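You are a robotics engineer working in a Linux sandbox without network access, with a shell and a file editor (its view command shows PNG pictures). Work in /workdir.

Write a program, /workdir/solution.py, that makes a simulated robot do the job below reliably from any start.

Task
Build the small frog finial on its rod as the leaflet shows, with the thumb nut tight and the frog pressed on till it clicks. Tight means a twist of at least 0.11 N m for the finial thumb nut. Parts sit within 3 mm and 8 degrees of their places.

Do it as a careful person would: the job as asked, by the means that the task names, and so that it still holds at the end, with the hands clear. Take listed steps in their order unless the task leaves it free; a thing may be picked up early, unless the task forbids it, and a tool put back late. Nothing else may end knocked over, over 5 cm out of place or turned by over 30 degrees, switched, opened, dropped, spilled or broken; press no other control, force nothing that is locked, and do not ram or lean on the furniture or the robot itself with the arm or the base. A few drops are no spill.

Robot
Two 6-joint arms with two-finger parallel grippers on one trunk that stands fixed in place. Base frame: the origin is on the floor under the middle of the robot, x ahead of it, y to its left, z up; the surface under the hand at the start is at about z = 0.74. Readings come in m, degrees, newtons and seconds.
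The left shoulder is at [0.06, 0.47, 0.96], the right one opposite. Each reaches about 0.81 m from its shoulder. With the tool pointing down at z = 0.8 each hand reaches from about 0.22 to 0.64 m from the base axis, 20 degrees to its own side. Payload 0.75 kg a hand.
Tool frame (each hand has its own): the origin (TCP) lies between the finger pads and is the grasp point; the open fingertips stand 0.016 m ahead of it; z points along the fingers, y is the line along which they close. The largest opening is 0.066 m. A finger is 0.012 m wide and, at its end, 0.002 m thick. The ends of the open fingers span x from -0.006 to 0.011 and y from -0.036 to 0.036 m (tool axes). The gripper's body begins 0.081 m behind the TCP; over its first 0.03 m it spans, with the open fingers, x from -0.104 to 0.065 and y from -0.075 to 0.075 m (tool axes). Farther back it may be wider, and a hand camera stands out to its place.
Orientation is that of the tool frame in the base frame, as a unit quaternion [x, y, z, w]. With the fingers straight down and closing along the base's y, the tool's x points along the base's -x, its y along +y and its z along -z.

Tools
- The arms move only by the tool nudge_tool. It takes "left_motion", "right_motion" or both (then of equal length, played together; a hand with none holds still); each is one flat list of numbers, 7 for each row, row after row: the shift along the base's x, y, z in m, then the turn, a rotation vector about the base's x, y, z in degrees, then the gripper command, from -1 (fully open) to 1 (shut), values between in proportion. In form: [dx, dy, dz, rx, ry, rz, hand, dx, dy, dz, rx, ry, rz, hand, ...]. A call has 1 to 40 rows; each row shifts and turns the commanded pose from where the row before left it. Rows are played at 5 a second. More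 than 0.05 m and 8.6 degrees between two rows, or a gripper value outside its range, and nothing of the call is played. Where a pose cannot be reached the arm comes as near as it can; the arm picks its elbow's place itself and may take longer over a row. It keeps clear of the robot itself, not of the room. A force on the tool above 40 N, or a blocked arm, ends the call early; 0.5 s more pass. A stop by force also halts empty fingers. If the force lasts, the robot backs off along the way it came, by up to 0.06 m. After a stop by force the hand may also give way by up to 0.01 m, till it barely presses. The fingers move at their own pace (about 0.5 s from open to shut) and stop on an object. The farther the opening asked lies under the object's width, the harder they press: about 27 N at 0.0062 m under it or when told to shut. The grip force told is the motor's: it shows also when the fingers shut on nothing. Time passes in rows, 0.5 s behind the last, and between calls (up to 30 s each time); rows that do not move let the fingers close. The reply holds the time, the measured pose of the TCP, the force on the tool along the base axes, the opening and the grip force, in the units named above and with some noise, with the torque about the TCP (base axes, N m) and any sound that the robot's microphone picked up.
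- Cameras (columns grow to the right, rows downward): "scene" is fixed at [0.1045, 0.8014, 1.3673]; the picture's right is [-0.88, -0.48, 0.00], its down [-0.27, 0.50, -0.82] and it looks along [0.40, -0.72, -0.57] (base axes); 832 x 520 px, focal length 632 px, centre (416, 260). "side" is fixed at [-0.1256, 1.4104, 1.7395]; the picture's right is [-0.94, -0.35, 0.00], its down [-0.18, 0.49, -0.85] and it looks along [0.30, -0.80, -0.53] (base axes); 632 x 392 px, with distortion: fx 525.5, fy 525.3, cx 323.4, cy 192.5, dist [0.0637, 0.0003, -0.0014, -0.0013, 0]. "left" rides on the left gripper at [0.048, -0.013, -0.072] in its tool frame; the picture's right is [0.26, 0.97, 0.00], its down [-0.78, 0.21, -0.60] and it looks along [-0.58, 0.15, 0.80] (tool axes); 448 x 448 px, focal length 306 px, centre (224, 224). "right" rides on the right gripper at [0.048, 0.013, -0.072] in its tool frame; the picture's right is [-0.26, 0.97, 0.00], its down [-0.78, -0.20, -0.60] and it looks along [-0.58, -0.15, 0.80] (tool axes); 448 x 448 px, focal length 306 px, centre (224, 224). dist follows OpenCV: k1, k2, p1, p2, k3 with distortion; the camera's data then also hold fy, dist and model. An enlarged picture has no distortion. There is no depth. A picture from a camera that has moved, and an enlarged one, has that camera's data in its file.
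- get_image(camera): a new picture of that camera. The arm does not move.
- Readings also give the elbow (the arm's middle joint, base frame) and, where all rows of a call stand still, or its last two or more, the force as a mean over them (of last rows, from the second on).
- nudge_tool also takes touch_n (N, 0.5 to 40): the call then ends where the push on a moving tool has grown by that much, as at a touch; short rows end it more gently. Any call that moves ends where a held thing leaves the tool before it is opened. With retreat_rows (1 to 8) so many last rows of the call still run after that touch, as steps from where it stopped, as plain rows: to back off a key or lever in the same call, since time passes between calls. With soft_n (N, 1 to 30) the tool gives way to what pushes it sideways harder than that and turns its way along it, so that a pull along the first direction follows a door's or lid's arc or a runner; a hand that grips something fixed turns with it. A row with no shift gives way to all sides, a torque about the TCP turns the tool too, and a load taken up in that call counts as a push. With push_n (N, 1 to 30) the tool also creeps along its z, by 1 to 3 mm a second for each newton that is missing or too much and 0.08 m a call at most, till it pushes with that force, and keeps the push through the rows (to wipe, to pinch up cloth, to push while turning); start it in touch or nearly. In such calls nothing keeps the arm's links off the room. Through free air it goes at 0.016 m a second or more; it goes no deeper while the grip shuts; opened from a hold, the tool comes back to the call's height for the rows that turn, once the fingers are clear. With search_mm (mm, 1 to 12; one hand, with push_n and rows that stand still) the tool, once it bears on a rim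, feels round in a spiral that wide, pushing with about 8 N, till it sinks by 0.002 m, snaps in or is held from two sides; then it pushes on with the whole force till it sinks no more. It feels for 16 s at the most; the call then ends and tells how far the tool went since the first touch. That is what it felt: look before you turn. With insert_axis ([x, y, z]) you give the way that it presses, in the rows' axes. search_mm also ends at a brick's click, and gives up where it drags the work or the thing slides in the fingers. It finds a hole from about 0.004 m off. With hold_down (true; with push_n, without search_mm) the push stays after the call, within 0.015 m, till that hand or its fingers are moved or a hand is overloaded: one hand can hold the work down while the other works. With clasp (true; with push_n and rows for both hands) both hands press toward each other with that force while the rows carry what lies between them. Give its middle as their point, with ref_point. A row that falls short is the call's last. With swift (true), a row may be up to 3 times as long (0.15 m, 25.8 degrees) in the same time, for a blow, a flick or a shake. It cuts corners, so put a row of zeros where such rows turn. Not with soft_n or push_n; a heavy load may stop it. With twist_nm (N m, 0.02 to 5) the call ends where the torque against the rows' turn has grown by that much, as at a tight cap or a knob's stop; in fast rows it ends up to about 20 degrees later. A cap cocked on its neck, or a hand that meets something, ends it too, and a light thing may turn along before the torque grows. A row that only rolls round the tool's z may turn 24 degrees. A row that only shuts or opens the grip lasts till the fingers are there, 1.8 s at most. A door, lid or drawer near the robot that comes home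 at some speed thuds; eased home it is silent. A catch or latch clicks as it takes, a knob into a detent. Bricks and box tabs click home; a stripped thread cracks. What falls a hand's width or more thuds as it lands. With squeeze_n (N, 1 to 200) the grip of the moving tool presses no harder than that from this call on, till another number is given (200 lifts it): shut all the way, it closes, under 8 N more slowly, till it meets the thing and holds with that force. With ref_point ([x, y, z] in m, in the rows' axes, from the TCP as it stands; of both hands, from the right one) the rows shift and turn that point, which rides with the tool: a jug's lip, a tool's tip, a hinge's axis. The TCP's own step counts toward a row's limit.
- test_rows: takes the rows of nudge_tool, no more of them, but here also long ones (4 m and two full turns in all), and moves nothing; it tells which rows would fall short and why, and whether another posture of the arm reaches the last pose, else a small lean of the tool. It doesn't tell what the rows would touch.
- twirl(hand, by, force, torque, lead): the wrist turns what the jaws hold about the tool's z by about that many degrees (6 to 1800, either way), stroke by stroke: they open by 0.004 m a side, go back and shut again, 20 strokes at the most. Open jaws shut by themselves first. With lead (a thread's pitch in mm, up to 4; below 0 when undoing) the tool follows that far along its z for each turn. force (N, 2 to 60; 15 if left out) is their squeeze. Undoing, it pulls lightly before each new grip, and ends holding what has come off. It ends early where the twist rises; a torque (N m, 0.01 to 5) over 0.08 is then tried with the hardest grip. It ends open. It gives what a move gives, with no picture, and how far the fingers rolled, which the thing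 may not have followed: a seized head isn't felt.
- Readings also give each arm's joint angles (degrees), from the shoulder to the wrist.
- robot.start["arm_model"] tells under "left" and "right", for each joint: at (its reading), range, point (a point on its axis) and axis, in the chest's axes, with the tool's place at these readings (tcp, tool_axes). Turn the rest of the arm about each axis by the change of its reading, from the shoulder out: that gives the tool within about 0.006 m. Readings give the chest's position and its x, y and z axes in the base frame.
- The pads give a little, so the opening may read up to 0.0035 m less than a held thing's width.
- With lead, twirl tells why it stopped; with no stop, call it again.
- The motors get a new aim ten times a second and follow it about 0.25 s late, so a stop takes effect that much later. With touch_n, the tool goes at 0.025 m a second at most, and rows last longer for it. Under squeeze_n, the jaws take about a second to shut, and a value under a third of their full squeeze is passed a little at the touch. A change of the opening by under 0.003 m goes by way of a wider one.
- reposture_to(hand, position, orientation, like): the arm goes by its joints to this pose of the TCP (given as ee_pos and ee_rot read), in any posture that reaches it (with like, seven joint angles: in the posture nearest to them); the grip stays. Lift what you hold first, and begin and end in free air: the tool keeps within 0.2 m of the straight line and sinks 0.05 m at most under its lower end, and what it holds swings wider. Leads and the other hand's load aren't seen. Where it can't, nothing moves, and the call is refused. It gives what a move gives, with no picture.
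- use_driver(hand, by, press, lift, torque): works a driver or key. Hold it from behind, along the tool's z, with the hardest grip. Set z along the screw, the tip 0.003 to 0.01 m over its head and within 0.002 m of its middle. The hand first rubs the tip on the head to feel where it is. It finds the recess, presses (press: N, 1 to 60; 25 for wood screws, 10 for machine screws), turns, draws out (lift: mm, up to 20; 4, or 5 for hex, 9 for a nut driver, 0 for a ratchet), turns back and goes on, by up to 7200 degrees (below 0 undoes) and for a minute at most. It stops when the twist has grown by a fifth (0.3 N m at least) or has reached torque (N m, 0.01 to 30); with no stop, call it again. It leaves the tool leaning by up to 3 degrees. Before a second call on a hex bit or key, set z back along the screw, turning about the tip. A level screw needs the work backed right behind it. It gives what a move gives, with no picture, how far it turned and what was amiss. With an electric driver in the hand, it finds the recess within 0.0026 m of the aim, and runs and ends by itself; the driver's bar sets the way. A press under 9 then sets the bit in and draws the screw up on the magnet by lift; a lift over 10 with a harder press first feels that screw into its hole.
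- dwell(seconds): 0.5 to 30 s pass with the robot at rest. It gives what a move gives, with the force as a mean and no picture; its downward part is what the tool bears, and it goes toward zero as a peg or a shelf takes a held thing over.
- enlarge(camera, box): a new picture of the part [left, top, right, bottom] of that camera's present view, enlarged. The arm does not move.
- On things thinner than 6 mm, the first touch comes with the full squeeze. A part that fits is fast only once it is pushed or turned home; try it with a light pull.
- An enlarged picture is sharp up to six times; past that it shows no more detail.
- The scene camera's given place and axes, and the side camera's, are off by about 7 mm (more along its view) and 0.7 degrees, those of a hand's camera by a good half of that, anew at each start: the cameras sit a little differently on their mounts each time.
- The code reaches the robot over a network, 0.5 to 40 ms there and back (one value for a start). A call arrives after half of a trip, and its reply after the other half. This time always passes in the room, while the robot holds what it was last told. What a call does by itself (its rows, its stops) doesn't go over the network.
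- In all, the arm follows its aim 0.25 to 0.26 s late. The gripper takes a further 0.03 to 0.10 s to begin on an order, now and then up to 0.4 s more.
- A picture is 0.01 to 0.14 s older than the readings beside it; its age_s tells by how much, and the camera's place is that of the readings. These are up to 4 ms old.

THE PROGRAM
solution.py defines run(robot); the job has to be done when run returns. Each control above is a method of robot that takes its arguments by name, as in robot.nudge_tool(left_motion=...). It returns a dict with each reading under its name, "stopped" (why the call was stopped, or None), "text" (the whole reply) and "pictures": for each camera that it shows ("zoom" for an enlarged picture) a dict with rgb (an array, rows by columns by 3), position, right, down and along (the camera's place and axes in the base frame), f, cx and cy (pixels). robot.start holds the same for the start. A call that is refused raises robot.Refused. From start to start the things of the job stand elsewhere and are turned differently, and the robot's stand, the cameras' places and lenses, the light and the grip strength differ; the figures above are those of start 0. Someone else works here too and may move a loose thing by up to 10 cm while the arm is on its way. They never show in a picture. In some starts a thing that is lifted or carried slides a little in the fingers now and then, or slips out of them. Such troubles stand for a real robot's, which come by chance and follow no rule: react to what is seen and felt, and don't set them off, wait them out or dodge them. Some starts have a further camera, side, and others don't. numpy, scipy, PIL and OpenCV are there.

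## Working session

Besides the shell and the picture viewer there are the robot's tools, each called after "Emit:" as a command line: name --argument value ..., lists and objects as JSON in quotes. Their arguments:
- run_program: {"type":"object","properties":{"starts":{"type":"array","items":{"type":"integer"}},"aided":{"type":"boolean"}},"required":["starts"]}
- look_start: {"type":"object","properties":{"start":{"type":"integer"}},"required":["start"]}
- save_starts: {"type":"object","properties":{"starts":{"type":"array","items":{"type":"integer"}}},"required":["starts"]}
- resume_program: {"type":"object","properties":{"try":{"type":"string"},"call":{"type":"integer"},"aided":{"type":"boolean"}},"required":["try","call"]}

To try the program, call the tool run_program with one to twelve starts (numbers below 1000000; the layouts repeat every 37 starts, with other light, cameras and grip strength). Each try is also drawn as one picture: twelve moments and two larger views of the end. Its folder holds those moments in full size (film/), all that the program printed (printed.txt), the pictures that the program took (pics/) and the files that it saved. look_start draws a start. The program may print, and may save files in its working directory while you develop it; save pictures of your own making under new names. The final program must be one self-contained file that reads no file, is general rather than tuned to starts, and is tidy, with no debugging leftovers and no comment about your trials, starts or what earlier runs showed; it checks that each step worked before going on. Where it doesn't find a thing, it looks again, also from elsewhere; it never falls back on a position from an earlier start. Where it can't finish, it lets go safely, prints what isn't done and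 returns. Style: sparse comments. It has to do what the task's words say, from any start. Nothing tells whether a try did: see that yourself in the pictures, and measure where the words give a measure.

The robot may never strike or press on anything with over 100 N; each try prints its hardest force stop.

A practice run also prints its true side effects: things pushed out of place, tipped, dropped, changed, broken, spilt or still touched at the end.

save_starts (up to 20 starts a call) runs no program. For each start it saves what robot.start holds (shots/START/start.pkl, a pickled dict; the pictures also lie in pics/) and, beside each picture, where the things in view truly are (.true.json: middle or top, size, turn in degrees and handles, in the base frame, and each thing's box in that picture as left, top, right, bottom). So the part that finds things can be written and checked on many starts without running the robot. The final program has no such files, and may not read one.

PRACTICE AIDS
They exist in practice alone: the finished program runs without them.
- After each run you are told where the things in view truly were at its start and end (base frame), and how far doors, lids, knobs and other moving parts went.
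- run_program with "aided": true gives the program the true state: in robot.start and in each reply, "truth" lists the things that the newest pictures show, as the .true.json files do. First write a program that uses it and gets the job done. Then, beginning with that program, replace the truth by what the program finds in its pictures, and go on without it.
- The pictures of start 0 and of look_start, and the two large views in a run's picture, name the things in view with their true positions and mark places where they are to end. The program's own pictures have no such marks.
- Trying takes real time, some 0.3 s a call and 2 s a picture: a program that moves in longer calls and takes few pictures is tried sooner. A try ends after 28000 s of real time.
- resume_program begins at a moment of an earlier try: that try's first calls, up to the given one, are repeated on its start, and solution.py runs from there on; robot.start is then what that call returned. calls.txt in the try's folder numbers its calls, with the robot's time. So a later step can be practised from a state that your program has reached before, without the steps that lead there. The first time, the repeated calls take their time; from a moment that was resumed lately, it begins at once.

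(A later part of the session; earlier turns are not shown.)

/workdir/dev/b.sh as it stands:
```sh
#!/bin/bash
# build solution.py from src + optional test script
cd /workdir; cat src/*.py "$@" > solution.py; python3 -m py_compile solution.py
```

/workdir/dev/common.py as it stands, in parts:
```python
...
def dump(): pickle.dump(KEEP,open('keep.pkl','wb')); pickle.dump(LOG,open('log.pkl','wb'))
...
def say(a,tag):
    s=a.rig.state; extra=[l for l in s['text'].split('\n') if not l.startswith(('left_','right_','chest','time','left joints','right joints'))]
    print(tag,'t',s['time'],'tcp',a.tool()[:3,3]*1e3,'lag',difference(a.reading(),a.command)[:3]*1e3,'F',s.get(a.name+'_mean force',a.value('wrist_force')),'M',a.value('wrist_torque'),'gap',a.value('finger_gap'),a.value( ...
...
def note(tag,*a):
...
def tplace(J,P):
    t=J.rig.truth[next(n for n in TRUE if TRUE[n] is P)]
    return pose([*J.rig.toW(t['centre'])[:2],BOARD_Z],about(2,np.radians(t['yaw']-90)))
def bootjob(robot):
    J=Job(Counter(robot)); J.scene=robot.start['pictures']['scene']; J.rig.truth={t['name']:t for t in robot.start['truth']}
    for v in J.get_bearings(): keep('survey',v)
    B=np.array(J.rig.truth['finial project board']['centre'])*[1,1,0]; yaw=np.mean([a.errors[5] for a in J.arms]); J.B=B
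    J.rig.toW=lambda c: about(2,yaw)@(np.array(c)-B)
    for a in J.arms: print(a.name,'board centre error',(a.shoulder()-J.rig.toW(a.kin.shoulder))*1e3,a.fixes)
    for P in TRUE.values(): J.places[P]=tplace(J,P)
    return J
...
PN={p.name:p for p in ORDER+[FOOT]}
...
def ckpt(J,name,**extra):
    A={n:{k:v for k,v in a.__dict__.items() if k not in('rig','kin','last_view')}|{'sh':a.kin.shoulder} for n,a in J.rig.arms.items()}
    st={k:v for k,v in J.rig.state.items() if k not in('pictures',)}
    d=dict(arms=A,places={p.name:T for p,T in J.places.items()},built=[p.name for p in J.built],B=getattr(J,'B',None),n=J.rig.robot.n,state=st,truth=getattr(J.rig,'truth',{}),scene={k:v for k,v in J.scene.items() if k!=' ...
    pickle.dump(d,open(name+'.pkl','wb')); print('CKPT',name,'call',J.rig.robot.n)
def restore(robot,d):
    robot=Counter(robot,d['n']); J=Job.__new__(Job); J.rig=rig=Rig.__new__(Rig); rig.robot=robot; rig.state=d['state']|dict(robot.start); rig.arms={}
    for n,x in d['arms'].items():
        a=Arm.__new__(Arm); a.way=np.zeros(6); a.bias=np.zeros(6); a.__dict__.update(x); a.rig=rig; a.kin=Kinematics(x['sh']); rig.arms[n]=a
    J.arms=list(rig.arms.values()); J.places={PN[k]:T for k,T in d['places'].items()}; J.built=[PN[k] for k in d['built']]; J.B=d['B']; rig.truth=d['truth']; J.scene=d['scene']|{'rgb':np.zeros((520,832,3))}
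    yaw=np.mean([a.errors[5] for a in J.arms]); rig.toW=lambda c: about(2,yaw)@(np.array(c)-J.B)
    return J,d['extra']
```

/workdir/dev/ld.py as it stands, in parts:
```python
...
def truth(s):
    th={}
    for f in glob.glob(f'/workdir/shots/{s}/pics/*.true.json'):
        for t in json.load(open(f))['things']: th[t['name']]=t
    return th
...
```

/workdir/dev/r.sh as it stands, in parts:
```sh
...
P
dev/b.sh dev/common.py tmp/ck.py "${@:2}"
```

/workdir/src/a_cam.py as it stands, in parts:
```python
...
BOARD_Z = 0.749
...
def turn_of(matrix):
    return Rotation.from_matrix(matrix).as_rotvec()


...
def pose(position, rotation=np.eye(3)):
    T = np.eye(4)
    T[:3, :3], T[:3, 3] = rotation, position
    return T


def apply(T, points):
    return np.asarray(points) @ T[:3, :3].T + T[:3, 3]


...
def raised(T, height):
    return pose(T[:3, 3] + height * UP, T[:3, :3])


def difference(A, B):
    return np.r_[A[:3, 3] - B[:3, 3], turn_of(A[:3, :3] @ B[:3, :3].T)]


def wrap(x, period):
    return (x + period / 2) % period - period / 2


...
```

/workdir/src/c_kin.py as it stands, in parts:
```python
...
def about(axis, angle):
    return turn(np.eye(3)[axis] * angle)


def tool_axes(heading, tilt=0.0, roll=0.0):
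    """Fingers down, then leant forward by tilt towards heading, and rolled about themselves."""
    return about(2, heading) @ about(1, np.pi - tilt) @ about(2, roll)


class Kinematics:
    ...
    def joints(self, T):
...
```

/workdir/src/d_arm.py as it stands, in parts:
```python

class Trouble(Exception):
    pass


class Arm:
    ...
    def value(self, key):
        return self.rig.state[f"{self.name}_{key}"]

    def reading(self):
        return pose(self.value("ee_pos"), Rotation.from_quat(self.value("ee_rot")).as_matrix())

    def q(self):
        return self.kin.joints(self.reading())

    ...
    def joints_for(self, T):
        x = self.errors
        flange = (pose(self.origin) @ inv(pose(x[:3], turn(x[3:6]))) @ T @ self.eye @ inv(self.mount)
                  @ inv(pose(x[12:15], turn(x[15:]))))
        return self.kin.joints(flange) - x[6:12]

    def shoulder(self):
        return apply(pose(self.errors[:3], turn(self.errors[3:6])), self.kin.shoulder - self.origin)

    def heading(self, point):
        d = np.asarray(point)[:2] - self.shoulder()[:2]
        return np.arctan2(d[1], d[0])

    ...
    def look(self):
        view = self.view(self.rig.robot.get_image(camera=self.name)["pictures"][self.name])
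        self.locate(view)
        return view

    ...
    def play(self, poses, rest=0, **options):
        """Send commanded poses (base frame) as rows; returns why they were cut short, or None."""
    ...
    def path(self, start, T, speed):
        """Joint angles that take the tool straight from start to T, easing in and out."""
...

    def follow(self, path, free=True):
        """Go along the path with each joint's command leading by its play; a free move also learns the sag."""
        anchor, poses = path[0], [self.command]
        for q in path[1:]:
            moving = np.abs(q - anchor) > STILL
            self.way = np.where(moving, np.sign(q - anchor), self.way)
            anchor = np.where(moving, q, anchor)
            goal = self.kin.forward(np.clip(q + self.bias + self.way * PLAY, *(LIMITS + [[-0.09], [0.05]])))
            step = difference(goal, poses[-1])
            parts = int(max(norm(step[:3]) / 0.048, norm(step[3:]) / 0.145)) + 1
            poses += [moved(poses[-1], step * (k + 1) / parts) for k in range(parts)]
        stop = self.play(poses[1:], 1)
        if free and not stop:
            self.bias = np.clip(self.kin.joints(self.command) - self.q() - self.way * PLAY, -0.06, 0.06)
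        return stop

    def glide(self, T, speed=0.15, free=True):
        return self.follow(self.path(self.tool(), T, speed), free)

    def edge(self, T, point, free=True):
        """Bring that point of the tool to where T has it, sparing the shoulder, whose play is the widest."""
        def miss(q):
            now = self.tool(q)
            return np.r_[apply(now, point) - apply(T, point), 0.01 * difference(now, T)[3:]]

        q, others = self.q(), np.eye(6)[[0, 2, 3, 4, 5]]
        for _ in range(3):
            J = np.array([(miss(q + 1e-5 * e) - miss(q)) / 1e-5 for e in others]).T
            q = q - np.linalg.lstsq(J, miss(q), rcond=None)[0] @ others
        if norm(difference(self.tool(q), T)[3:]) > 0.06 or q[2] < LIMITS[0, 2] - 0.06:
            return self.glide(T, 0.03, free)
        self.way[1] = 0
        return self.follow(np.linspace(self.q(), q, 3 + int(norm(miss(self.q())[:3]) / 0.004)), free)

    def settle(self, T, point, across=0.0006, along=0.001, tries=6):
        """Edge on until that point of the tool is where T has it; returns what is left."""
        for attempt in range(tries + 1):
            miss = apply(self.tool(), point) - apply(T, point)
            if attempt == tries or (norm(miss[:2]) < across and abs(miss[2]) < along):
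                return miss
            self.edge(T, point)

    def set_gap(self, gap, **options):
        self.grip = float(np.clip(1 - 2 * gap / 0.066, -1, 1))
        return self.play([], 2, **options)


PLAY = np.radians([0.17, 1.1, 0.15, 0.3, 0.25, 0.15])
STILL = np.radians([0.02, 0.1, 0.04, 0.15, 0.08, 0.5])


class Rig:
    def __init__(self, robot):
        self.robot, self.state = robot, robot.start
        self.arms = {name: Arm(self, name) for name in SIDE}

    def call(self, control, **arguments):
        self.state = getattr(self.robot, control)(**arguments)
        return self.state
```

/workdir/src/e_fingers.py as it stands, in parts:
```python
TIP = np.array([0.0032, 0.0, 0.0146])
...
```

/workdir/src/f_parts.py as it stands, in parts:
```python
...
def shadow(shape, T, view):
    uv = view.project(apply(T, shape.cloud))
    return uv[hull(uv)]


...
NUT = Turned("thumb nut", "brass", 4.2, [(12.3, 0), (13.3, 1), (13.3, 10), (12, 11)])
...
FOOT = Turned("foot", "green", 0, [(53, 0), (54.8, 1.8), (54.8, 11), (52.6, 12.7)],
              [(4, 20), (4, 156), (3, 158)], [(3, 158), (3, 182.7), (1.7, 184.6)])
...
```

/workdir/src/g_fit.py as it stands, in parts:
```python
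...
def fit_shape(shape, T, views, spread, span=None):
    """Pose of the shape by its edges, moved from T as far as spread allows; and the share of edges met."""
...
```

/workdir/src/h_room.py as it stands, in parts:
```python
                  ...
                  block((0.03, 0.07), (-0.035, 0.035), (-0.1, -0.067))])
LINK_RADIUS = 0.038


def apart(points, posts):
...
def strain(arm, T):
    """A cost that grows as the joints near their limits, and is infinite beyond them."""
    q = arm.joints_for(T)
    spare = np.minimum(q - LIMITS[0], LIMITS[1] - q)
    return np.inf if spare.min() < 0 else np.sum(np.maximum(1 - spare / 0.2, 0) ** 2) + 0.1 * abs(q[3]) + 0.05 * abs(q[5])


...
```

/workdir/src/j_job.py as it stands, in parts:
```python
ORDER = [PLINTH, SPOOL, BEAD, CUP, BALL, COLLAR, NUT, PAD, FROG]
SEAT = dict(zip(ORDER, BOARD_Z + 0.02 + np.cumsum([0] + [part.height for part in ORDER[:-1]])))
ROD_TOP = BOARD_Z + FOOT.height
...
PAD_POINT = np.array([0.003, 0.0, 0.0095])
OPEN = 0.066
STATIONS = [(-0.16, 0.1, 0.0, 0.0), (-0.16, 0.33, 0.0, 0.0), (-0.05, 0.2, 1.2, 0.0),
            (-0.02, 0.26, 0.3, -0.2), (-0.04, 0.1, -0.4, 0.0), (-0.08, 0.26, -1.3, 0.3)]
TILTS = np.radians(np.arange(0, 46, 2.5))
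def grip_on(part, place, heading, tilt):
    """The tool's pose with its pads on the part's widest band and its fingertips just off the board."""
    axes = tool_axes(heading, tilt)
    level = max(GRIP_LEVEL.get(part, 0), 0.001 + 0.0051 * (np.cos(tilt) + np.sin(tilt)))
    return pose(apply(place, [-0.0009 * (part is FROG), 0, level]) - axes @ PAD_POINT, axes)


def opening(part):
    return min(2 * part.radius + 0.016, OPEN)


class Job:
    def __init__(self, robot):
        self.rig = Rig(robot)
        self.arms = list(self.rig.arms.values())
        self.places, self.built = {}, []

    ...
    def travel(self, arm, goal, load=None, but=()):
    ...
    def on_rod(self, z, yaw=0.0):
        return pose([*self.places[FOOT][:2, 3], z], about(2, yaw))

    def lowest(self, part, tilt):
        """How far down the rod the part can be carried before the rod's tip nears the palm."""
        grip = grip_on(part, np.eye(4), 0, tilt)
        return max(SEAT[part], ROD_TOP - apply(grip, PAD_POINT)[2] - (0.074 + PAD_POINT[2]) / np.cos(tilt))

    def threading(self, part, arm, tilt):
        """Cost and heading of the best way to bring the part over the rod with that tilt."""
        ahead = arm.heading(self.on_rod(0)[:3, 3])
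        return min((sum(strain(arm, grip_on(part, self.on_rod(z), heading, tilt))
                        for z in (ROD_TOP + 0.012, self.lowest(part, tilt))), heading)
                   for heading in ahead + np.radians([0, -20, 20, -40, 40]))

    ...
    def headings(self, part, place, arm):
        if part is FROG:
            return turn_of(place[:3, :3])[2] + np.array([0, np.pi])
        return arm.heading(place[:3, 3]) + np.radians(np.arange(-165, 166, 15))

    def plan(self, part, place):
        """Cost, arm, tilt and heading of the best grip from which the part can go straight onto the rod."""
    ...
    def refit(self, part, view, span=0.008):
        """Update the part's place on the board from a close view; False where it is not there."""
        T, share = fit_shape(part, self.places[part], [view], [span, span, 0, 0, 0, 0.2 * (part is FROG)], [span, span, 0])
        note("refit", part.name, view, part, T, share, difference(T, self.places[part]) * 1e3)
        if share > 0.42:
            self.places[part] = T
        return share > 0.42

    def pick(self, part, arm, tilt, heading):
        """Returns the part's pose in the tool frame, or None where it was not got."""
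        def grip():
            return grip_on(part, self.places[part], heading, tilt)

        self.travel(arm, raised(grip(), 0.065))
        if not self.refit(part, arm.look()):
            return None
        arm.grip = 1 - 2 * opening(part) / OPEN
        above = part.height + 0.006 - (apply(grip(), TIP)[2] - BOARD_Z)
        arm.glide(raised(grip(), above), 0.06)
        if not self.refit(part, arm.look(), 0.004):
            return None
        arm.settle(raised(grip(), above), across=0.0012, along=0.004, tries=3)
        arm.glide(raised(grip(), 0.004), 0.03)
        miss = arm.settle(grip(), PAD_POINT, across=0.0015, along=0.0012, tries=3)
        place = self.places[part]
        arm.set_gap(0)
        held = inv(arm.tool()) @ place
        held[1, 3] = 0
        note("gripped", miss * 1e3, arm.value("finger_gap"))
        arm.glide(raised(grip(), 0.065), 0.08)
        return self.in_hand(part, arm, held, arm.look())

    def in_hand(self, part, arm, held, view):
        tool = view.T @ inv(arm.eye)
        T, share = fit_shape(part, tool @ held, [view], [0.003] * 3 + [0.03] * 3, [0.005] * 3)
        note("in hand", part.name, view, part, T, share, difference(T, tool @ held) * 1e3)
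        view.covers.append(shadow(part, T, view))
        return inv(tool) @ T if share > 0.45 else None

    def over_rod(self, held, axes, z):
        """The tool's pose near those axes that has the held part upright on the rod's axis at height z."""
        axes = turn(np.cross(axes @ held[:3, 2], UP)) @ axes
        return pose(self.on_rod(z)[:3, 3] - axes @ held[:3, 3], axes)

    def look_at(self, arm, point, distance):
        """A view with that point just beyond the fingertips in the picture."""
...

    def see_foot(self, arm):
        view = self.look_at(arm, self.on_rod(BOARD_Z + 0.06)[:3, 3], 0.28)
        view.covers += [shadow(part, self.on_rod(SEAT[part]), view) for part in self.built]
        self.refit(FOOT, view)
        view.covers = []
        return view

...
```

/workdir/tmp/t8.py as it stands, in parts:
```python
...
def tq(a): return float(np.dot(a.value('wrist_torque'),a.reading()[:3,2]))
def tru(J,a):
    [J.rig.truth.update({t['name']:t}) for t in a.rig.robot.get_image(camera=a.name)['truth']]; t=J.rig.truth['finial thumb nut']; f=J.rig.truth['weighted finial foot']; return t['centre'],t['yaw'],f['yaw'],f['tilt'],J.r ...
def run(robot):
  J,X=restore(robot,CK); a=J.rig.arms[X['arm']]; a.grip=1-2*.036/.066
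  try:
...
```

```bash
cd /workdir; python3 - <<'E'
import re
p='src/d_arm.py'; s=open(p).read()
s=s.replace("PLAY = np.radians([0.17, 1.1, 0.15, 0.3, 0.25, 0.15])\nSTILL = np.radians([0.02, 0.1, 0.04, 0.15, 0.08, 0.5])\n\n\n","")
s=s.replace("\n\nclass Trouble(Exception):","\n\nPLAY = np.radians([0.1, 1.1, 0.15, 0.08, 0.1, 0.1])\nSTILL = np.radians([0.02, 0.1, 0.04, 0.15, 0.08, 0.5])\nOPEN = 0.066\n\n\nclass Trouble(Exception):",1)
s=s.replace('''    def follow(self, path, free=True):
        """Go along the path with each joint's command leading by its play; a free move also learns the sag."""''','''    def follow(self, path, learn=1.0):
        """Go along the path with each joint's command leading by its play, and learn that share of the sag."""''')
s=s.replace('''        if free and not stop:
            self.bias = np.clip(self.kin.joints(self.command) - self.q() - self.way * PLAY, -0.06, 0.06)
''','''        if not stop:
            sag = np.clip(self.kin.joints(self.command) - self.q() - self.way * PLAY, -0.06, 0.06)
            self.bias += learn * (sag - self.bias)
''')
s=s.replace('''    def glide(self, T, speed=0.15, free=True):
        return self.follow(self.path(self.tool(), T, speed), free)

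    def edge(self, T, point, free=True):''','''    def glide(self, T, speed=0.15, learn=1.0):
        return self.follow(self.path(self.tool(), T, speed), learn)

    def edge(self, T, point):''')
s=s.replace("np.eye(6)[[0, 2, 3, 4, 5]]","np.eye(6)[[0, 2, 4, 5]]")
s=s.replace("return self.glide(T, 0.03, free)","return self.glide(T, 0.03)")
s=s.replace("0.004)), free)","0.004)), 0.6)")
s=s.replace('''        self.grip = float(np.clip(1 - 2 * gap / 0.066, -1, 1))
        return self.play([], 2, **options)
''','''        self.aim_gap(gap)
        return self.play([], 2, **options)

    def aim_gap(self, gap):
        self.grip = float(np.clip(1 - 2 * gap / OPEN, -1, 1))

    def roll(self, angle, step):
        """Roll about the tool's own axis by that angle, in rows of that step; the other joints rest."""
        n = int(abs(angle) / step + 0.99)
        return self.play([self.command @ pose([0, 0, 0], about(2, angle * (k + 1) / n)) for k in range(n)])

    def twist(self):
        """The torque with which the hand turns clockwise about its axis."""
        return -float(np.dot(self.value("wrist_torque"), self.reading()[:3, 2]))
''')
s=s.replace('''        self.state = getattr(self.robot, control)(**arguments)
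''','''        self.state = getattr(self.robot, control)(**arguments)
        self.clicks += "click" in self.state["text"]
''')
s=s.replace("self.robot, self.state = robot, robot.start\n","self.robot, self.state, self.clicks = robot, robot.start, 0\n")
open(p,'w').write(s)
p='src/h_room.py'; s=open(p).read()
s=s.replace("np.sum(np.maximum(1 - spare / 0.2, 0) ** 2) + 0.1 * abs(q[3]) + 0.05 * abs(q[5])","np.sum(np.maximum(1 - spare / EASE, 0) ** 2) + 0.1 * abs(q[3]) + 0.05 * abs(q[5])")
s=s.replace("LINK_RADIUS = 0.038\n","LINK_RADIUS = 0.038\nEASE = np.array([0.2, 0.2, 0.44, 0.2, 0.2, 0.2])\n")
open(p,'w').write(s)

p='src/j_job.py'; s=open(p).read()
s=s.replace("OPEN = 0.066\n","NUT_POINT = np.array([0.0, 0.0, 0.012])\n")
a=s.index("    def pick(self"); b=s.index("    def in_hand(")
s=s[:a]+'''    def pick(self, part, arm, tilt, heading):
        """Returns the part's pose in the tool frame."""
        first = yaw_of(self.places[part])

        def grip():
            return grip_on(part, self.places[part], heading + wrap(yaw_of(self.places[part]) - first, 2 * np.pi), tilt)

        self.travel(arm, raised(grip(), 0.065))
        self.refit(part, arm.look())
        arm.aim_gap(opening(part))
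        above = part.height + 0.006 - (apply(grip(), TIP)[2] - BOARD_Z)
        arm.glide(raised(grip(), above), 0.06)
        self.refit(part, arm.look(), 0.004)
        arm.settle(raised(grip(), above), PAD_POINT, across=0.0012, along=0.004, tries=3)
        arm.glide(raised(grip(), 0.004), 0.03)
        miss = arm.settle(grip(), PAD_POINT, across=0.0015, along=0.0012, tries=3)
        lifted = raised(grip(), 0.065)
        arm.set_gap(0, squeeze_n=200)
        held = inv(arm.tool()) @ self.places[part]
        held[1, 3] = 0
        note("gripped", miss * 1e3, arm.value("finger_gap"))
        self.load, self.origin = (arm, part, held), self.places.pop(part)
        arm.glide(lifted, 0.08)
        return self.in_hand(arm.look())

'''+s[b:]
a=s.index("    def in_hand("); b=s.index("    def over_rod(")
s=s[:a]+'''    def in_hand(self, view):
        arm, part, held = self.load
        tool = view.T @ inv(arm.eye)
        T, share = fit_shape(part, tool @ held, [view], [0.003] * 3 + [0.03] * 3, [0.005] * 3)
        note("in hand", part.name, view, part, T, share, difference(T, tool @ held) * 1e3)
        if share < 0.45 or view.gap < 0.01:
            raise Trouble(f"the {part.name} is not seen in the hand as it was gripped")
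        view.covers.append(shadow(part, T, view))
        self.load = arm, part, inv(tool) @ T
        return self.load[2]

'''+s[b:]
s=s.replace('''        """Update the part's place on the board from a close view; False where it is not there."""''','''        """Update the part's place on the board from a close view."""''')
s=s.replace('''        if share > 0.42:
            self.places[part] = T
        return share > 0.42
''','''        if share < 0.42:
            raise Trouble(f"the {part.name} is not where it was")
        self.places[part] = T
''')
s=s.replace("self.places, self.built = {}, []","self.places, self.built, self.load = {}, [], None")
s=s.replace("def opening(part):","def yaw_of(T):\n    return np.arctan2(T[1, 0], T[0, 0])\n\n\ndef opening(part):")
s=s.replace("turn_of(place[:3, :3])[2] + np.array","yaw_of(place) + np.array")
a=s.index("    def see_foot(")
s=s[:a]+'''    def refit_foot(self, view, span=0.008):
        view.covers += [shadow(part, self.on_rod(SEAT[part]), view) for part in self.built]
        self.refit(FOOT, view, span)
        view.covers = []

    def see_foot(self, arm):
        view = self.look_at(arm, self.on_rod(BOARD_Z + 0.06)[:3, 3], 0.28)
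        self.refit_foot(view)
        return view

    def height_on_rod(self, part, view, z, span):
        """How far above its seat the part's bottom is seen on the rod, sought within span of z."""
        T, share = fit_shape(part, self.on_rod(z), [view], [0.0005, 0.0005, span, 0, 0, 0], [0, 0, span])
        note("on rod", part.name, view, part, T, share, difference(T, self.on_rod(SEAT[part])) * 1e3)
        if share < 0.4:
            raise Trouble(f"the {part.name} is not seen on the rod")
        return T[2, 3] - SEAT[part]

    def held_level(self):
        arm, _, held = self.load
        return (arm.tool() @ held)[2, 3]

    def hover(self, axes):
        """Centre the held part just over the rod's tip."""
        arm, part, held = self.load
        for _ in range(4):
            arm.glide(self.over_rod(held, axes, ROD_TOP + 0.006), 0.03)
            miss = arm.settle(self.over_rod(held, axes, ROD_TOP + 0.005), held[:3, 3], along=0.003, tries=4)
            held = self.in_hand(arm.look())
            miss = (arm.tool() @ held - self.on_rod(ROD_TOP))[:3, 3]
            note("   hover", miss * 1e3)
            if norm(miss[:2]) < 0.001:
                break

    def thread(self, tilt):
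        """Bring the held part onto the rod's tip; returns the tool's axes there."""
        arm, part, held = self.load
        axes = tool_axes(self.threading(part, arm, tilt)[1], tilt)
        self.travel(arm, self.over_rod(held, axes, ROD_TOP + 0.022), apply(held, part.cloud[::5]))
        for _ in range(4):
            view = arm.look()
            self.in_hand(view)
            foot = self.places[FOOT]
            self.refit_foot(view, 0.004)
            if norm(self.places[FOOT] - foot) < 0.0015:
                self.places[FOOT] = foot
            self.hover(axes)
            held = self.load[2]
            for depth in (0.007, 0.013):
                arm.glide(self.over_rod(held, axes, ROD_TOP - depth), 0.02, 0)
                say(arm, f"down {(arm.tool() @ held - self.on_rod(ROD_TOP))[:3, 3] * 1e3}")
                if self.held_level() < ROD_TOP - 0.0045:
                    return axes
            arm.glide(self.over_rod(held, axes, ROD_TOP + 0.02), 0.04)
        raise Trouble(f"the {part.name} does not go onto the rod")

    def let_go(self, height):
        arm, part, _ = self.load
        arm.set_gap(opening(part))
        self.load = None
        arm.glide(raised(arm.tool(), max(height - apply(arm.tool(), TIP)[2], 0.01)), 0.08)
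        arm.aim_gap(OPEN)

    def slide_down(self, axes, tilt):
        arm, part, held = self.load
        end = SEAT[NUT] + 0.007 if part is NUT else self.lowest(part, tilt) + 0.001
        for z in [z for z in ROD_TOP - np.array([0.022, 0.04, 0.065]) if z > end + 0.004] + [end]:
            arm.glide(self.over_rod(held, axes, z), 0.03, 0)
            say(arm, f"down {(arm.tool() @ held - self.on_rod(z))[:3, 3] * 1e3}")

    def nut_grip(self, arm, tilt, rise, roll):
        point = self.on_rod(SEAT[NUT] + rise + 0.0056 + 0.0035 * np.sin(tilt))[:3, 3]
        axes = tool_axes(arm.heading(point), tilt, roll)
        return pose(point - axes @ NUT_POINT, axes)

    def see_nut(self, arm, rise):
        view = arm.look()
        T, share = fit_shape(NUT, self.on_rod(SEAT[NUT] + rise), [view], [0.0005, 0.0005, 0.001, 0, 0, 0], [0.002] * 3)
        note("nut", view, NUT, T, share, difference(T, self.on_rod(SEAT[NUT])) * 1e3)
        if share < 0.35:
            raise Trouble("the thumb nut is not seen between the fingers")
        self.places[FOOT][:2, 3] = T[:2, 3]
        return T[2, 3] - SEAT[NUT]

    def screw(self, rise):
        """Run the nut down and tighten it by rolling the wrist, in strokes as short as the hand's tilt demands."""
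        _, k, tilt = min((3 * tilt + strain(arm, self.nut_grip(arm, tilt, rise, 0)), k, tilt)
                         for (k, arm), tilt in itertools.product(enumerate(self.arms), TILTS))
        tilt = max(tilt, MIN_TILT)
        arm, sweep = self.arms[k], np.arcsin(0.174 / max(np.sin(tilt), 0.2))
        note("screw", arm.name, np.degrees([tilt, sweep]), np.degrees(arm.joints_for(self.nut_grip(arm, tilt, rise, 0))))
        self.travel(arm, raised(self.nut_grip(arm, tilt, rise, -sweep), 0.035))
        arm.set_gap(0.036)
        rise = self.see_nut(arm, rise)
        arm.glide(raised(self.nut_grip(arm, tilt, rise, -sweep), 0.01), 0.04)
        drag, turned, seen = [0.02], 0.0, 0.0
        while turned < 11 * 2 * np.pi:
            if turned - seen > 1.5:
                rise, seen = self.see_nut(arm, rise - 0.0002 * (turned - seen)), turned
            miss = arm.settle(self.nut_grip(arm, tilt, rise, -sweep), NUT_POINT, across=0.001, along=0.0016, tries=5)
            arm.set_gap(0, squeeze_n=12)
            steps = 1 if rise > 0.0012 else int(2 * sweep / 0.2 + 0.5)
            for step in range(steps):
                arm.roll(2 * sweep / steps, 0.35 if steps == 1 else 0.11)
                twist = arm.twist()
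                say(arm, f"stroke {np.degrees(turned):.0f} {miss * 1e3} {twist:.3f} {tru(self, arm) if steps > 1 else ''}")
                turned += 2 * sweep / steps
                if twist > TIGHT:
                    return arm
            arm.set_gap(0.036)
            arm.roll(-2 * sweep, 0.4)
        raise Trouble("the thumb nut does not get tight")


MIN_TILT, TIGHT = 0.0, 0.2
'''
open(p,'w').write(s)
p='dev/common.py'; s=open(p).read()
s=s.replace("rig.state=d['state']|dict(robot.start); rig.arms={}","rig.state=d['state']|dict(robot.start); rig.arms={}; rig.clicks=0; J.load=None")
s=s.replace("    yaw=np.mean([a.errors[5] for a in J.arms]); rig.toW","    if d.get('load'): n,p,h=d['load']; J.load=(rig.arms[n],PN[p],h)\n    yaw=np.mean([a.errors[5] for a in J.arms]); rig.toW")
s=s.replace("d=dict(arms=A,","d=dict(load=J.load and (J.load[0].name,J.load[1].name,J.load[2]),arms=A,")
s+='''
def tru(J,a):
    [J.rig.truth.update({t['name']:t}) for t in a.rig.robot.get_image(camera=a.name).get('truth',[])]; t=J.rig.truth['finial thumb nut']; f=J.rig.truth['weighted finial foot']; return t['centre'],t['yaw'],f['yaw'],f['tilt'],J.rig.truth['neck collar']['yaw']
'''
open(p,'w').write(s)
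E
cat > tmp/t10.py <<'E'
def get(J,P):
    for k in range(3):
        c,a,tilt,h=J.plan(P,J.places[P]); print('==',P.name,a.name,np.degrees(tilt),c)
        try: J.pick(P,a,tilt,h); return a,tilt
        except Trouble as e:
            print('TROUBLE',e); a.set_gap(OPEN); a.look(); J.places[P]=tplace(J,P)
def run(robot):
  J=bootjob(robot)
  try:
    J.see_foot(min(J.arms,key=lambda a:norm(a.shoulder()-J.places[FOOT][:3,3])))
    for P in ORDER[:7]:
        a,tilt=get(J,P)
        axes=J.thread(tilt); J.slide_down(axes,tilt); J.let_go(ROD_TOP+.015); J.built.append(P)
        v=J.see_foot(a); rise=J.height_on_rod(P,v,SEAT[P]+.007*(P is NUT),.008)
    ckpt(J,'nut',rise=rise)
  finally: dump()
E
cat > tmp/t11.py <<'E'
MIN_TILT=np.radians(0)
def run(robot):
  J,X=restore(robot,CK)
  try:
    a=J.screw(X['rise']); ckpt(J,'tight',arm=a.name)
  finally: dump()
E
dev/b.sh dev/common.py tmp/t10.py
```

```text
(no output)
```

Emit:
run_program --starts '[2,8]' --aided true

```text
start 2: the program ran to its end; ended at 359 s after 223 calls; force stops 0; side effects: none; picture: runs/027_start2/film.png
truly, at the start (base frame, m): weighted finial foot middle [0.408, -0.09, 0.841], turned 176.0 degrees; plinth disc middle [0.469, -0.284, 0.755], turned -108.0 degrees; waisted spool middle [0.656, 0.126, 0.764], turned -136.0 degrees; bead ring middle [0.525, 0.238, 0.754], turned -98.0 degrees; flared cup middle [0.531, -0.041, 0.757], turned -100.0 degrees; finial ball middle [0.614, -0.051, 0.774], turned -145.0 degrees; neck collar middle [0.463, -0.2, 0.756], turned -87.0 degrees; lily pad middle [0.402, 0.066, 0.753], turned 13.0 degrees; finial thumb nut middle [0.527, -0.21, 0.754], turned 78.0 degrees; little frog middle [0.566, -0.318, 0.768], turned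 125.0 degrees; finial project board middle [0.515, -0.032, 0.744], turned -90.0 degrees
truly, at the end (base frame, m): weighted finial foot middle [0.408, -0.09, 0.841], turned 176.0 degrees; plinth disc middle [0.409, -0.09, 0.775], turned -69.0 degrees; waisted spool middle [0.409, -0.089, 0.796], turned -169.0 degrees; bead ring middle [0.409, -0.09, 0.816], turned -86.0 degrees; flared cup middle [0.409, -0.09, 0.829], turned -80.0 degrees; finial ball middle [0.409, -0.09, 0.862], turned -153.0 degrees; neck collar middle [0.409, -0.089, 0.894], turned -29.0 degrees; lily pad middle [0.402, 0.066, 0.753], turned 13.0 degrees; finial thumb nut middle [0.408, -0.09, 0.914], turned 96.0 degrees; little frog middle [0.566, -0.318, 0.768], turned 125.0 degrees; finial project board middle [0.515, -0.032, 0.744], turned -90.0 degrees
 right 0.0 0.14569441475757122
refit neck collar [53 fix [ 0.   0.4 -0. ]] 0.7875 [-1.21  1.03  0.   -0.   -0.   -0.  ]
refit neck collar [54 fix [ 0.2 -0.   0.2]] 0.8423 [-0.07  0.09  0.   -0.    0.    0.  ]
gripped [ 0.46 -0.33  0.05] 0.0317
in hand neck collar [55 fix [-0.  -0.1 -0.3]] 0.8542 [-0.03 -0.14  0.06 -4.46  2.96  0.67]
in hand neck collar [56 fix [-0.6 -0.4 -0.4]] 0.8321 [-0.06 -0.04  0.1  -0.33  0.15  0.33]
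refit foot [57 fix [-0.6 -0.4 -0.4]] 0.7405 [ 0.11 -0.08 -0.   -0.   -0.    0.  ]
in hand neck collar [58 fix [0.4 0.1 0.1]] 0.8272 [-0.03 -0.01  0.04 -0.15  0.7   0.54]
   hover [-0.28  0.29  6.84]
down [ 0.05 -0.26 -6.02] t 319.8 tcp [-103.29  -55.52  943.09] lag [-0.89 -0.25  3.47] F [1.2, 0.7, 1.5] M [-0.06, 0.09, -0.01] gap 0.0317 32.9 None []
down [-0.02 -0.08  1.77] t 321.4 tcp [-103.42  -55.34  928.89] lag [-1.93  0.78  4.22] F [0.8, 0.5, 2.0] M [-0.07, 0.03, 0.02] gap 0.0317 33.3 None []
down [-0.45 -0.46  1.72] t 323.1 tcp [-103.81  -55.75  910.84] lag [-2.25  0.41  4.2 ] F [1.0, 0.6, 1.5] M [-0.08, 0.07, 0.0] gap 0.0317 33.2 None []
down [-0.78 -0.7   1.6 ] t 324.2 tcp [-104.13  -55.99  905.12] lag [-2.56  0.18  4.09] F [0.5, -0.3, 1.1] M [-0.04, 0.03, 0.01] gap 0.0317 33.6 None []
refit foot [59 fix [0.4 0.1 0.6]] 0.7471 [-0.03 -0.02 -0.   -0.   -0.   -0.  ]
on rod neck collar [60 fix [0.4 0.1 0.6]] 0.735 [ 0.15 -0.63 -0.63  0.   -0.    0.  ]
== thumb nut right 0.0 0.028095800240138125
refit thumb nut [61 fix [-0.1  0.1  0.5]] 0.748 [-1.65  1.12 -0.   -0.    0.   -0.  ]
refit thumb nut [62 fix [ 0.1 -0.2 -0.2]] 0.7083 [ 0.08  0.02 -0.   -0.    0.    0.  ]
gripped [-0.04  0.63 -0.  ] 0.0253
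in hand thumb nut [63 fix [0.  0.1 0. ]] 0.7653 [-0.66 -0.25  0.52 -5.25  5.98 -0.37]
in hand thumb nut [64 fix [-0.2 -0.2 -0.6]] 0.6065 [ 0.06  0.23 -0.23 15.9  -7.71  0.09]
refit foot [65 fix [-0.2 -0.2 -0.6]] 0.7347 [ 0.25 -0.24 -0.   -0.    0.    0.  ]
in hand thumb nut [66 fix [-0.6 -0.2 -0.1]] 0.6209 [ 0.05  0.11 -0.06  8.66 -1.8  -0.08]
   hover [-0.71  0.23  4.91]
down [-0.22 -0.44 -7.18] t 350.9 tcp [-103.18  -55.24  941.56] lag [-2.02 -0.07  4.07] F [0.8, 0.2, 0.3] M [-0.06, 0.1, 0.01] gap 0.0253 33.2 None []
down [-1.33 -0.27  0.4 ] t 352.6 tcp [-104.23  -55.06  923.53] lag [-2.99  0.17  4.66] F [-3.8, -4.1, 3.8] M [0.22, 0.15, 0.01] gap 0.0253 33.1 None []
refit foot [67 fix [0.3 0.1 0.3]] 0.7235 [ 0.1  0.1 -0.  -0.   0.  -0. ]
on rod thumb nut [68 fix [0.3 0.1 0.3]] 0.8018 [-0.2   0.01  7.25  0.   -0.    0.  ]
CKPT nut call 223

start 8: the program ran to its end; ended at 414 s after 243 calls; force stops 0; side effects: none; picture: runs/027_start8/film.png
truly, at the start (base frame, m): weighted finial foot middle [0.54, -0.017, 0.841], turned -106.0 degrees; plinth disc middle [0.344, -0.016, 0.755], turned -41.0 degrees; waisted spool middle [0.445, 0.097, 0.764], turned 154.0 degrees; bead ring middle [0.52, 0.299, 0.754], turned -79.0 degrees; flared cup middle [0.318, -0.133, 0.757], turned -1.0 degrees; finial ball middle [0.539, 0.205, 0.774], turned 15.0 degrees; neck collar middle [0.607, -0.207, 0.756], turned 26.0 degrees; lily pad middle [0.373, 0.311, 0.753], turned 103.0 degrees; finial thumb nut middle [0.3, 0.207, 0.754], turned -41.0 degrees; little frog middle [0.459, -0.206, 0.768], turned 37.0 degrees; finial project board middle [0.459, -0.011, 0.744], turned -91.0 degrees
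truly, at the end (base frame, m): weighted finial foot middle [0.541, -0.016, 0.841], turned -106.0 degrees; plinth disc middle [0.54, -0.016, 0.775], turned -27.0 degrees; waisted spool middle [0.54, -0.017, 0.796], turned 143.0 degrees; bead ring middle [0.54, -0.017, 0.816], turned 1.0 degrees; flared cup middle [0.54, -0.017, 0.829], turned -161.0 degrees; finial ball middle [0.54, -0.017, 0.862], turned -32.0 degrees; neck collar middle [0.541, -0.017, 0.894], turned 42.0 degrees; lily pad middle [0.373, 0.312, 0.753], turned 103.0 degrees; finial thumb nut middle [0.541, -0.016, 0.914], turned -177.0 degrees; little frog middle [0.459, -0.206, 0.768], turned 37.0 degrees; finial project board middle [0.459, -0.011, 0.744], turned -91.0 degrees; finial leaflet middle [0.778, -0.019, 0.873], turned -93.0 degrees
.02] gap 0.0319 23.3 None []
down [ -0.82  -0.09 -11.43] t 338.4 tcp [ 80.64  -2.95 940.54] lag [-0.88 -2.92  1.89] F [-4.0, -3.8, 1.7] M [0.05, -0.07, -0.01] gap 0.0318 23.7 None []
down [-0.78 -0.57  1.38] t 339.7 tcp [ 80.76  -3.34 931.36] lag [-2.33 -1.76  1.71] F [-2.7, -2.6, 2.6] M [-0.12, 0.08, 0.01] gap 0.0318 23.5 None []
down [-1.27 -0.65  1.07] t 341.4 tcp [ 80.25  -3.43 913.05] lag [-2.8  -1.98  1.47] F [-3.0, -1.8, 5.7] M [-0.13, 0.12, -0.02] gap 0.0318 23.2 None []
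down [-0.47  0.04  5.18] t 342.5 tcp [ 80.96  -2.85 911.55] lag [-2.06 -1.44  5.58] F [-1.8, -1.6, 6.3] M [-0.08, 0.11, -0.01] gap 0.0318 23.0 None []
refit foot [62 fix [ 0.1 -1.1 -0.2]] 0.8139 [-1.02 -1.52 -0.    0.    0.   -0.  ]
on rod neck collar [63 fix [ 0.1 -1.1 -0.2]] 0.7213 [ 0.09 -0.43 -0.31  0.   -0.   -0.  ]
== thumb nut left 35.0 2.474945046111917
refit thumb nut [64 fix [-0.2  1.   0.5]] 0.7607 [-3.9  -2.75 -0.   -0.   -0.    0.  ]
refit thumb nut [65 NOFIX [0. 0. 0.]] 0.6527 [-0.01 -0.16  0.    0.    0.    0.  ]
gripped [ 0.   -1.16 -0.09] 0.0256
in hand thumb nut [66 fix [-0.2 -0.3 -0.3]] 0.8938 [ 0.03 -0.22  0.76 12.11  1.59 -0.01]
in hand thumb nut [67 fix [-0.2  0.7  0.8]] 0.8596 [-0.1   0.15  0.15  0.52 -8.72  0.22]
refit foot [68 fix [-0.2  0.7  0.8]] 0.8647 [ 0.07 -0.   -0.    0.   -0.    0.  ]
in hand thumb nut [69 fix [ 0.2 -0.2  0.7]] 0.852 [ 0.04  0.02 -0.01  1.48 -3.25  0.05]
   hover [-0.16  0.44  7.72]
down [ 0.15 -0.32 -1.24] t 395.6 tcp [ 79.89  -1.7  949.08] lag [  0.71   1.02 -29.5 ] F [8.1, -7.3, 0.4] M [0.09, 0.04, -0.01] gap 0.0256 25.4 None []
down [ 1.19 -1.77 -1.78] t 397.4 tcp [ 80.75  -2.96 948.49] lag [1.22 0.33 2.16] F [-1.1, 1.8, 6.3] M [0.06, 0.05, 0.03] gap 0.0253 25.8 None []
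in hand thumb nut [70 fix [-0.1 -0.1  0.5]] 0.8339 [ 0.07  0.09 -0.27 66.27 57.05  0.01]
refit foot [71 fix [-0.1 -0.1  0.5]] 0.8836 [ 0.15 -0.03 -0.   -0.    0.    0.  ]
in hand thumb nut [72 fix [ 0.2 -0.1  0.2]] 0.8663 [-0.65  0.5   0.35 12.73 14.88 -0.24]
   hover [ 0.19 -0.32  7.46]
down [-0.55  0.19 -6.52] t 407.6 tcp [ 78.65  -0.51 943.34] lag [  1.51   1.07 -29.63] F [6.8, -6.2, 0.0] M [0.1, 0.11, 0.02] gap 0.0253 26.2 None []
down [-1.2  -0.49  7.14] t 409.3 tcp [ 77.93  -1.12 931.39] lag [0.62 0.89 3.13] F [0.8, -0.3, 1.1] M [0.11, 0.06, -0.05] gap 0.0253 26.1 None []
refit foot [73 fix [-0.1 -0.7 -0.2]] 0.8163 [-0.26 -0.08  0.    0.   -0.   -0.  ]
on rod thumb nut [74 fix [-0.1 -0.7 -0.2]] 0.7572 [-0.11  0.17  7.36 -0.   -0.    0.  ]
CKPT nut call 243
```

```bash
cd /workdir; grep -E "^==|down|hover|TROUBLE|play|refit foot" runs/027_start8/printed.txt | cut -c1-170
```

```text
refit foot [12 fix [ 0.1 -0.6 -0.1]] 0.7865 [ 0.32  1.65 -0.    0.    0.   -0.  ]
== plinth disc right 32.5 2.093827224526424
refit foot [17 fix [-1.3  1.4  1.1]] 0.7711 [ 1.88  1.44 -0.    0.    0.    0.  ]
   hover [-0.5   0.01  6.88]
down [1.5  2.03 0.1 ] t 89.3 tcp [ 83.94  -1.15 952.41] lag [ -0.94  -0.25 -13.29] F [4.9, 5.3, 4.9] M [-0.1, 0.12, -0.01] gap 0.0543 25.8 None []
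down [3.15 3.71 0.15] t 91.1 tcp [ 85.46   0.27 952.43] lag [0.53 1.05 5.51] F [2.8, 3.3, 9.8] M [-0.1, 0.09, -0.02] gap 0.0543 26.4 None []
refit foot [20 fix [-1.   0.7  1.5]] 0.7995 [-0.01  0.13 -0.    0.    0.    0.  ]
   hover [-0.32  0.18  5.73]
down [-1.18 -0.01 -7.55] t 97.5 tcp [ 81.46  -3.02 944.77] lag [ -2.34  -0.84 -13.17] F [1.1, 2.7, 1.9] M [-0.13, 0.13, 0.0] gap 0.0543 25.5 None []
down [-1.12 -0.55  0.16] t 99.0 tcp [ 81.54  -3.64 930.49] lag [-2.1 -1.4  0.3] F [0.1, 1.5, 1.1] M [-0.06, 0.06, -0.02] gap 0.0543 26.1 None []
down [-1.78 -0.51 -0.43] t 100.7 tcp [ 80.83  -3.6  911.89] lag [-1.44 -2.77 -0.29] F [-0.3, -0.6, 2.7] M [-0.14, 0.17, -0.01] gap 0.0543 25.9 None []
down [-1.61 -0.55 -0.53] t 102.7 tcp [ 80.95  -3.64 886.79] lag [-2.81 -1.23 -0.37] F [-0.5, -0.8, 0.8] M [-0.15, 0.07, 0.0] gap 0.0543 26.3 None []
down [-1.43 -0.96  0.04] t 105.4 tcp [ 81.14  -4.08 846.31] lag [-2.43 -1.82  0.23] F [-0.7, 0.9, 2.6] M [-0.11, 0.13, -0.02] gap 0.0543 26.0 None []
refit foot [22 fix [ 0.1 -0.2 -0.3]] 0.7849 [-1.78 -1.42 -0.    0.    0.   -0.  ]
== waisted spool right 35.0 2.1758164750765014
refit foot [28 NOFIX [0. 0. 0.]] 0.7706 [-0.02 -0.12 -0.    0.    0.    0.  ]
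   hover [0.79 0.35 6.59]
down [ 0.48  0.23 -6.23] t 138.5 tcp [ 80.47  -4.41 963.95] lag [ 0.05 -2.76 -2.94] F [-2.2, -1.7, -1.5] M [0.08, -0.05, 0.03] gap 0.0448 26.4 None []
down [0.4  0.51 3.87] t 140.1 tcp [ 80.33  -4.16 952.04] lag [-1.41 -1.33  0.2 ] F [1.9, 0.5, 1.2] M [-0.1, 0.11, -0.01] gap 0.0448 26.0 None []
down [0.07 0.96 3.3 ] t 142.0 tcp [ 80.1   -3.81 933.47] lag [-1.65 -1.2  -0.36] F [0.7, 0.6, 1.2] M [-0.12, 0.05, 0.0] gap 0.0446 25.7 None []
down [0.14 0.15 3.61] t 144.1 tcp [ 80.22  -4.56 908.78] lag [-1.56 -2.25  0.02] F [0.7, -0.1, 0.9] M [-0.1, 0.09, 0.0] gap 0.0446 26.0 None []
down [0.41 0.37 2.81] t 148.1 tcp [ 80.52  -4.39 845.04] lag [-1.24 -2.71 -0.59] F [-0.8, -2.3, 1.7] M [-0.12, 0.11, 0.03] gap 0.0446 25.3 None []
refit foot [30 fix [ 0.2  0.1 -0.1]] 0.81 [ 0.11 -0.02 -0.    0.    0.    0.  ]
== bead ring left 35.0 2.415660309294594
refit foot [36 fix [0.2 1.5 1.3]] 0.8795 [ 0.08 -0.04 -0.   -0.    0.    0.  ]
   hover [-0.62  0.03  7.26]
down [ -1.3   -1.01 -12.85] t 189.2 tcp [ 79.26  -2.96 938.46] lag [-1.42  0.1  -5.79] F [2.7, -2.9, 1.6] M [0.07, 0.1, -0.01] gap 0.0342 26.5 None []
down [-0.19  0.   -4.6 ] t 190.5 tcp [ 80.3   -1.97 924.72] lag [ -0.86   1.1  -30.73] F [7.7, -7.3, 0.8] M [0.07, 0.1, -0.04] gap 0.0342 25.5 None []
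down [-0.27  0.12  1.82] t 192.0 tcp [ 80.16  -1.82 913.12] lag [  0.25   3.54 -24.33] F [6.3, -3.8, -0.6] M [0.11, 0.09, 0.01] gap 0.0342 26.0 None []
down [-1.09 -0.25  2.58] t 194.2 tcp [ 79.21  -2.13 888.87] lag [0.26 2.77 2.61] F [2.0, -0.8, 1.5] M [0.1, 0.08, -0.04] gap 0.0342 25.9 None []
down [-1.53  0.58  0.12] t 197.1 tcp [ 78.85  -1.3  842.37] lag [-1.15  2.47  0.2 ] F [-0.5, -0.8, 2.2] M [0.13, 0.02, 0.0] gap 0.0342 26.4 None []
refit foot [38 fix [-0.6 -0.7 -0.2]] 0.8654 [-0.21 -0.04 -0.    0.   -0.   -0.  ]
== flared cup right 32.5 2.1133520546548987
refit foot [44 fix [0.2 0.7 2.1]] 0.7849 [ 0.17  0.29 -0.    0.    0.   -0.  ]
   hover [0.   0.9  8.83]
down [ 0.37  0.43 -6.25] t 247.1 tcp [ 79.33  -5.55 949.29] lag [-0.84 -1.31 -0.46] F [-1.1, -0.5, 0.5] M [-0.05, 0.0, -0.04] gap 0.0426 26.2 None []
down [ 0.13  0.67 -0.05] t 248.7 tcp [ 79.09  -5.3  933.49] lag [ 0.21 -2.55 -1.26] F [2.4, 1.3, 0.8] M [-0.06, 0.09, -0.01] gap 0.0426 26.0 None []
down [-0.54  0.53 -0.95] t 250.5 tcp [ 78.38  -5.37 914.6 ] lag [-0.49 -2.76 -2.12] F [2.6, 1.5, 1.6] M [-0.09, 0.06, 0.01] gap 0.0426 25.4 None []
down [-0.59  0.32  2.56] t 252.4 tcp [ 78.22  -5.66 893.09] lag [-0.63 -3.24  1.46] F [1.2, 0.6, 1.8] M [-0.09, 0.09, 0.0] gap 0.0426 25.8 None []
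down [-0.41  0.24  2.4 ] t 255.3 tcp [ 78.43  -5.75 848.92] lag [-1.91 -2.01  1.42] F [1.4, 1.4, 2.1] M [-0.07, 0.09, 0.01] gap 0.0426 26.2 None []
refit foot [46 fix [ 0.2 -0.1  0. ]] 0.8176 [ 0.14  0.08 -0.    0.    0.    0.  ]
== finial ball left 35.0 2.5605016231955244
refit foot [52 fix [-0.9  0.6  1.2]] 0.8901 [ 0.72 -0.56 -0.   -0.    0.   -0.  ]
   hover [-0.07  0.44  5.17]
down [-0.19 -0.78 -6.71] t 291.8 tcp [ 80.04  -2.9  962.73] lag [  2.94  -0.46 -32.92] F [7.8, -7.6, 0.8] M [0.07, 0.1, 0.0] gap 0.0548 25.7 None []
down [-1.33 -0.22  0.16] t 293.4 tcp [ 78.96  -2.25 947.6 ] lag [  0.32  -0.67 -33.05] F [7.9, -6.7, 0.3] M [0.08, 0.09, -0.01] gap 0.0548 25.4 None []
down [-1.49  0.65 -4.28] t 295.1 tcp [ 78.71  -1.44 925.15] lag [ -0.12   0.7  -11.42] F [3.3, -3.8, 1.6] M [0.05, 0.05, -0.01] gap 0.0548 25.6 None []
down [-1.21  0.63  2.94] t 296.8 tcp [ 78.83  -1.35 907.36] lag [ 0.08  0.96 -4.25] F [3.1, -3.1, 0.4] M [0.12, 0.07, -0.03] gap 0.0548 25.4 None []
down [-1.    0.4   9.01] t 299.2 tcp [ 78.86  -1.29 882.81] lag [0.29 1.34 1.79] F [2.7, -2.3, 1.0] M [0.09, 0.07, -0.03] gap 0.0548 25.6 None []
refit foot [54 fix [ 0.4 -1.1 -0.4]] 0.7908 [-0.26 -0.02 -0.    0.   -0.    0.  ]
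== neck collar right 32.5 1.9675405265991714
refit foot [60 fix [ 0.1  0.2 -0.2]] 0.6557 [ 1.58  1.68 -0.   -0.    0.    0.  ]
   hover [-0.06  0.1   4.78]
down [ 0.36  0.92 -2.22] t 336.8 tcp [ 81.88  -1.96 949.76] lag [ 0.26 -2.07 -7.69] F [2.1, 1.7, 4.9] M [-0.16, 0.13, -0.02] gap 0.0319 23.3 None []
down [ -0.82  -0.09 -11.43] t 338.4 tcp [ 80.64  -2.95 940.54] lag [-0.88 -2.92  1.89] F [-4.0, -3.8, 1.7] M [0.05, -0.07, -0.01] gap 0.0318 23.7 None []
down [-0.78 -0.57  1.38] t 339.7 tcp [ 80.76  -3.34 931.36] lag [-2.33 -1.76  1.71] F [-2.7, -2.6, 2.6] M [-0.12, 0.08, 0.01] gap 0.0318 23.5 None []
down [-1.27 -0.65  1.07] t 341.4 tcp [ 80.25  -3.43 913.05] lag [-2.8  -1.98  1.47] F [-3.0, -1.8, 5.7] M [-0.13, 0.12, -0.02] gap 0.0318 23.2 None []
down [-0.47  0.04  5.18] t 342.5 tcp [ 80.96  -2.85 911.55] lag [-2.06 -1.44  5.58] F [-1.8, -1.6, 6.3] M [-0.08, 0.11, -0.01] gap 0.0318 23.0 None []
refit foot [62 fix [ 0.1 -1.1 -0.2]] 0.8139 [-1.02 -1.52 -0.    0.    0.   -0.  ]
== thumb nut left 35.0 2.474945046111917
refit foot [68 fix [-0.2  0.7  0.8]] 0.8647 [ 0.07 -0.   -0.    0.   -0.    0.  ]
   hover [-0.16  0.44  7.72]
down [ 0.15 -0.32 -1.24] t 395.6 tcp [ 79.89  -1.7  949.08] lag [  0.71   1.02 -29.5 ] F [8.1, -7.3, 0.4] M [0.09, 0.04, -0.01] gap 0.0256 25.4 None []
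down [ 1.19 -1.77 -1.78] t 397.4 tcp [ 80.75  -2.96 948.49] lag [1.22 0.33 2.16] F [-1.1, 1.8, 6.3] M [0.06, 0.05, 0.03] gap 0.0253 25.8 None []
refit foot [71 fix [-0.1 -0.1  0.5]] 0.8836 [ 0.15 -0.03 -0.   -0.    0.    0.  ]
   hover [ 0.19 -0.32  7.46]
down [-0.55  0.19 -6.52] t 407.6 tcp [ 78.65  -0.51 943.34] lag [  1.51   1.07 -29.63] F [6.8, -6.2, 0.0] M [0.1, 0.11, 0.02] gap 0.0253 26.2 None []
down [-1.2  -0.49  7.14] t 409.3 tcp [ 77.93  -1.12 931.39] lag [0.62 0.89 3.13] F [0.8, -0.3, 1.1] M [0.11, 0.06, -0.05] gap 0.0253 26.1 None []
refit foot [73 fix [-0.1 -0.7 -0.2]] 0.8163 [-0.26 -0.08  0.    0.   -0.   -0.  ]
```

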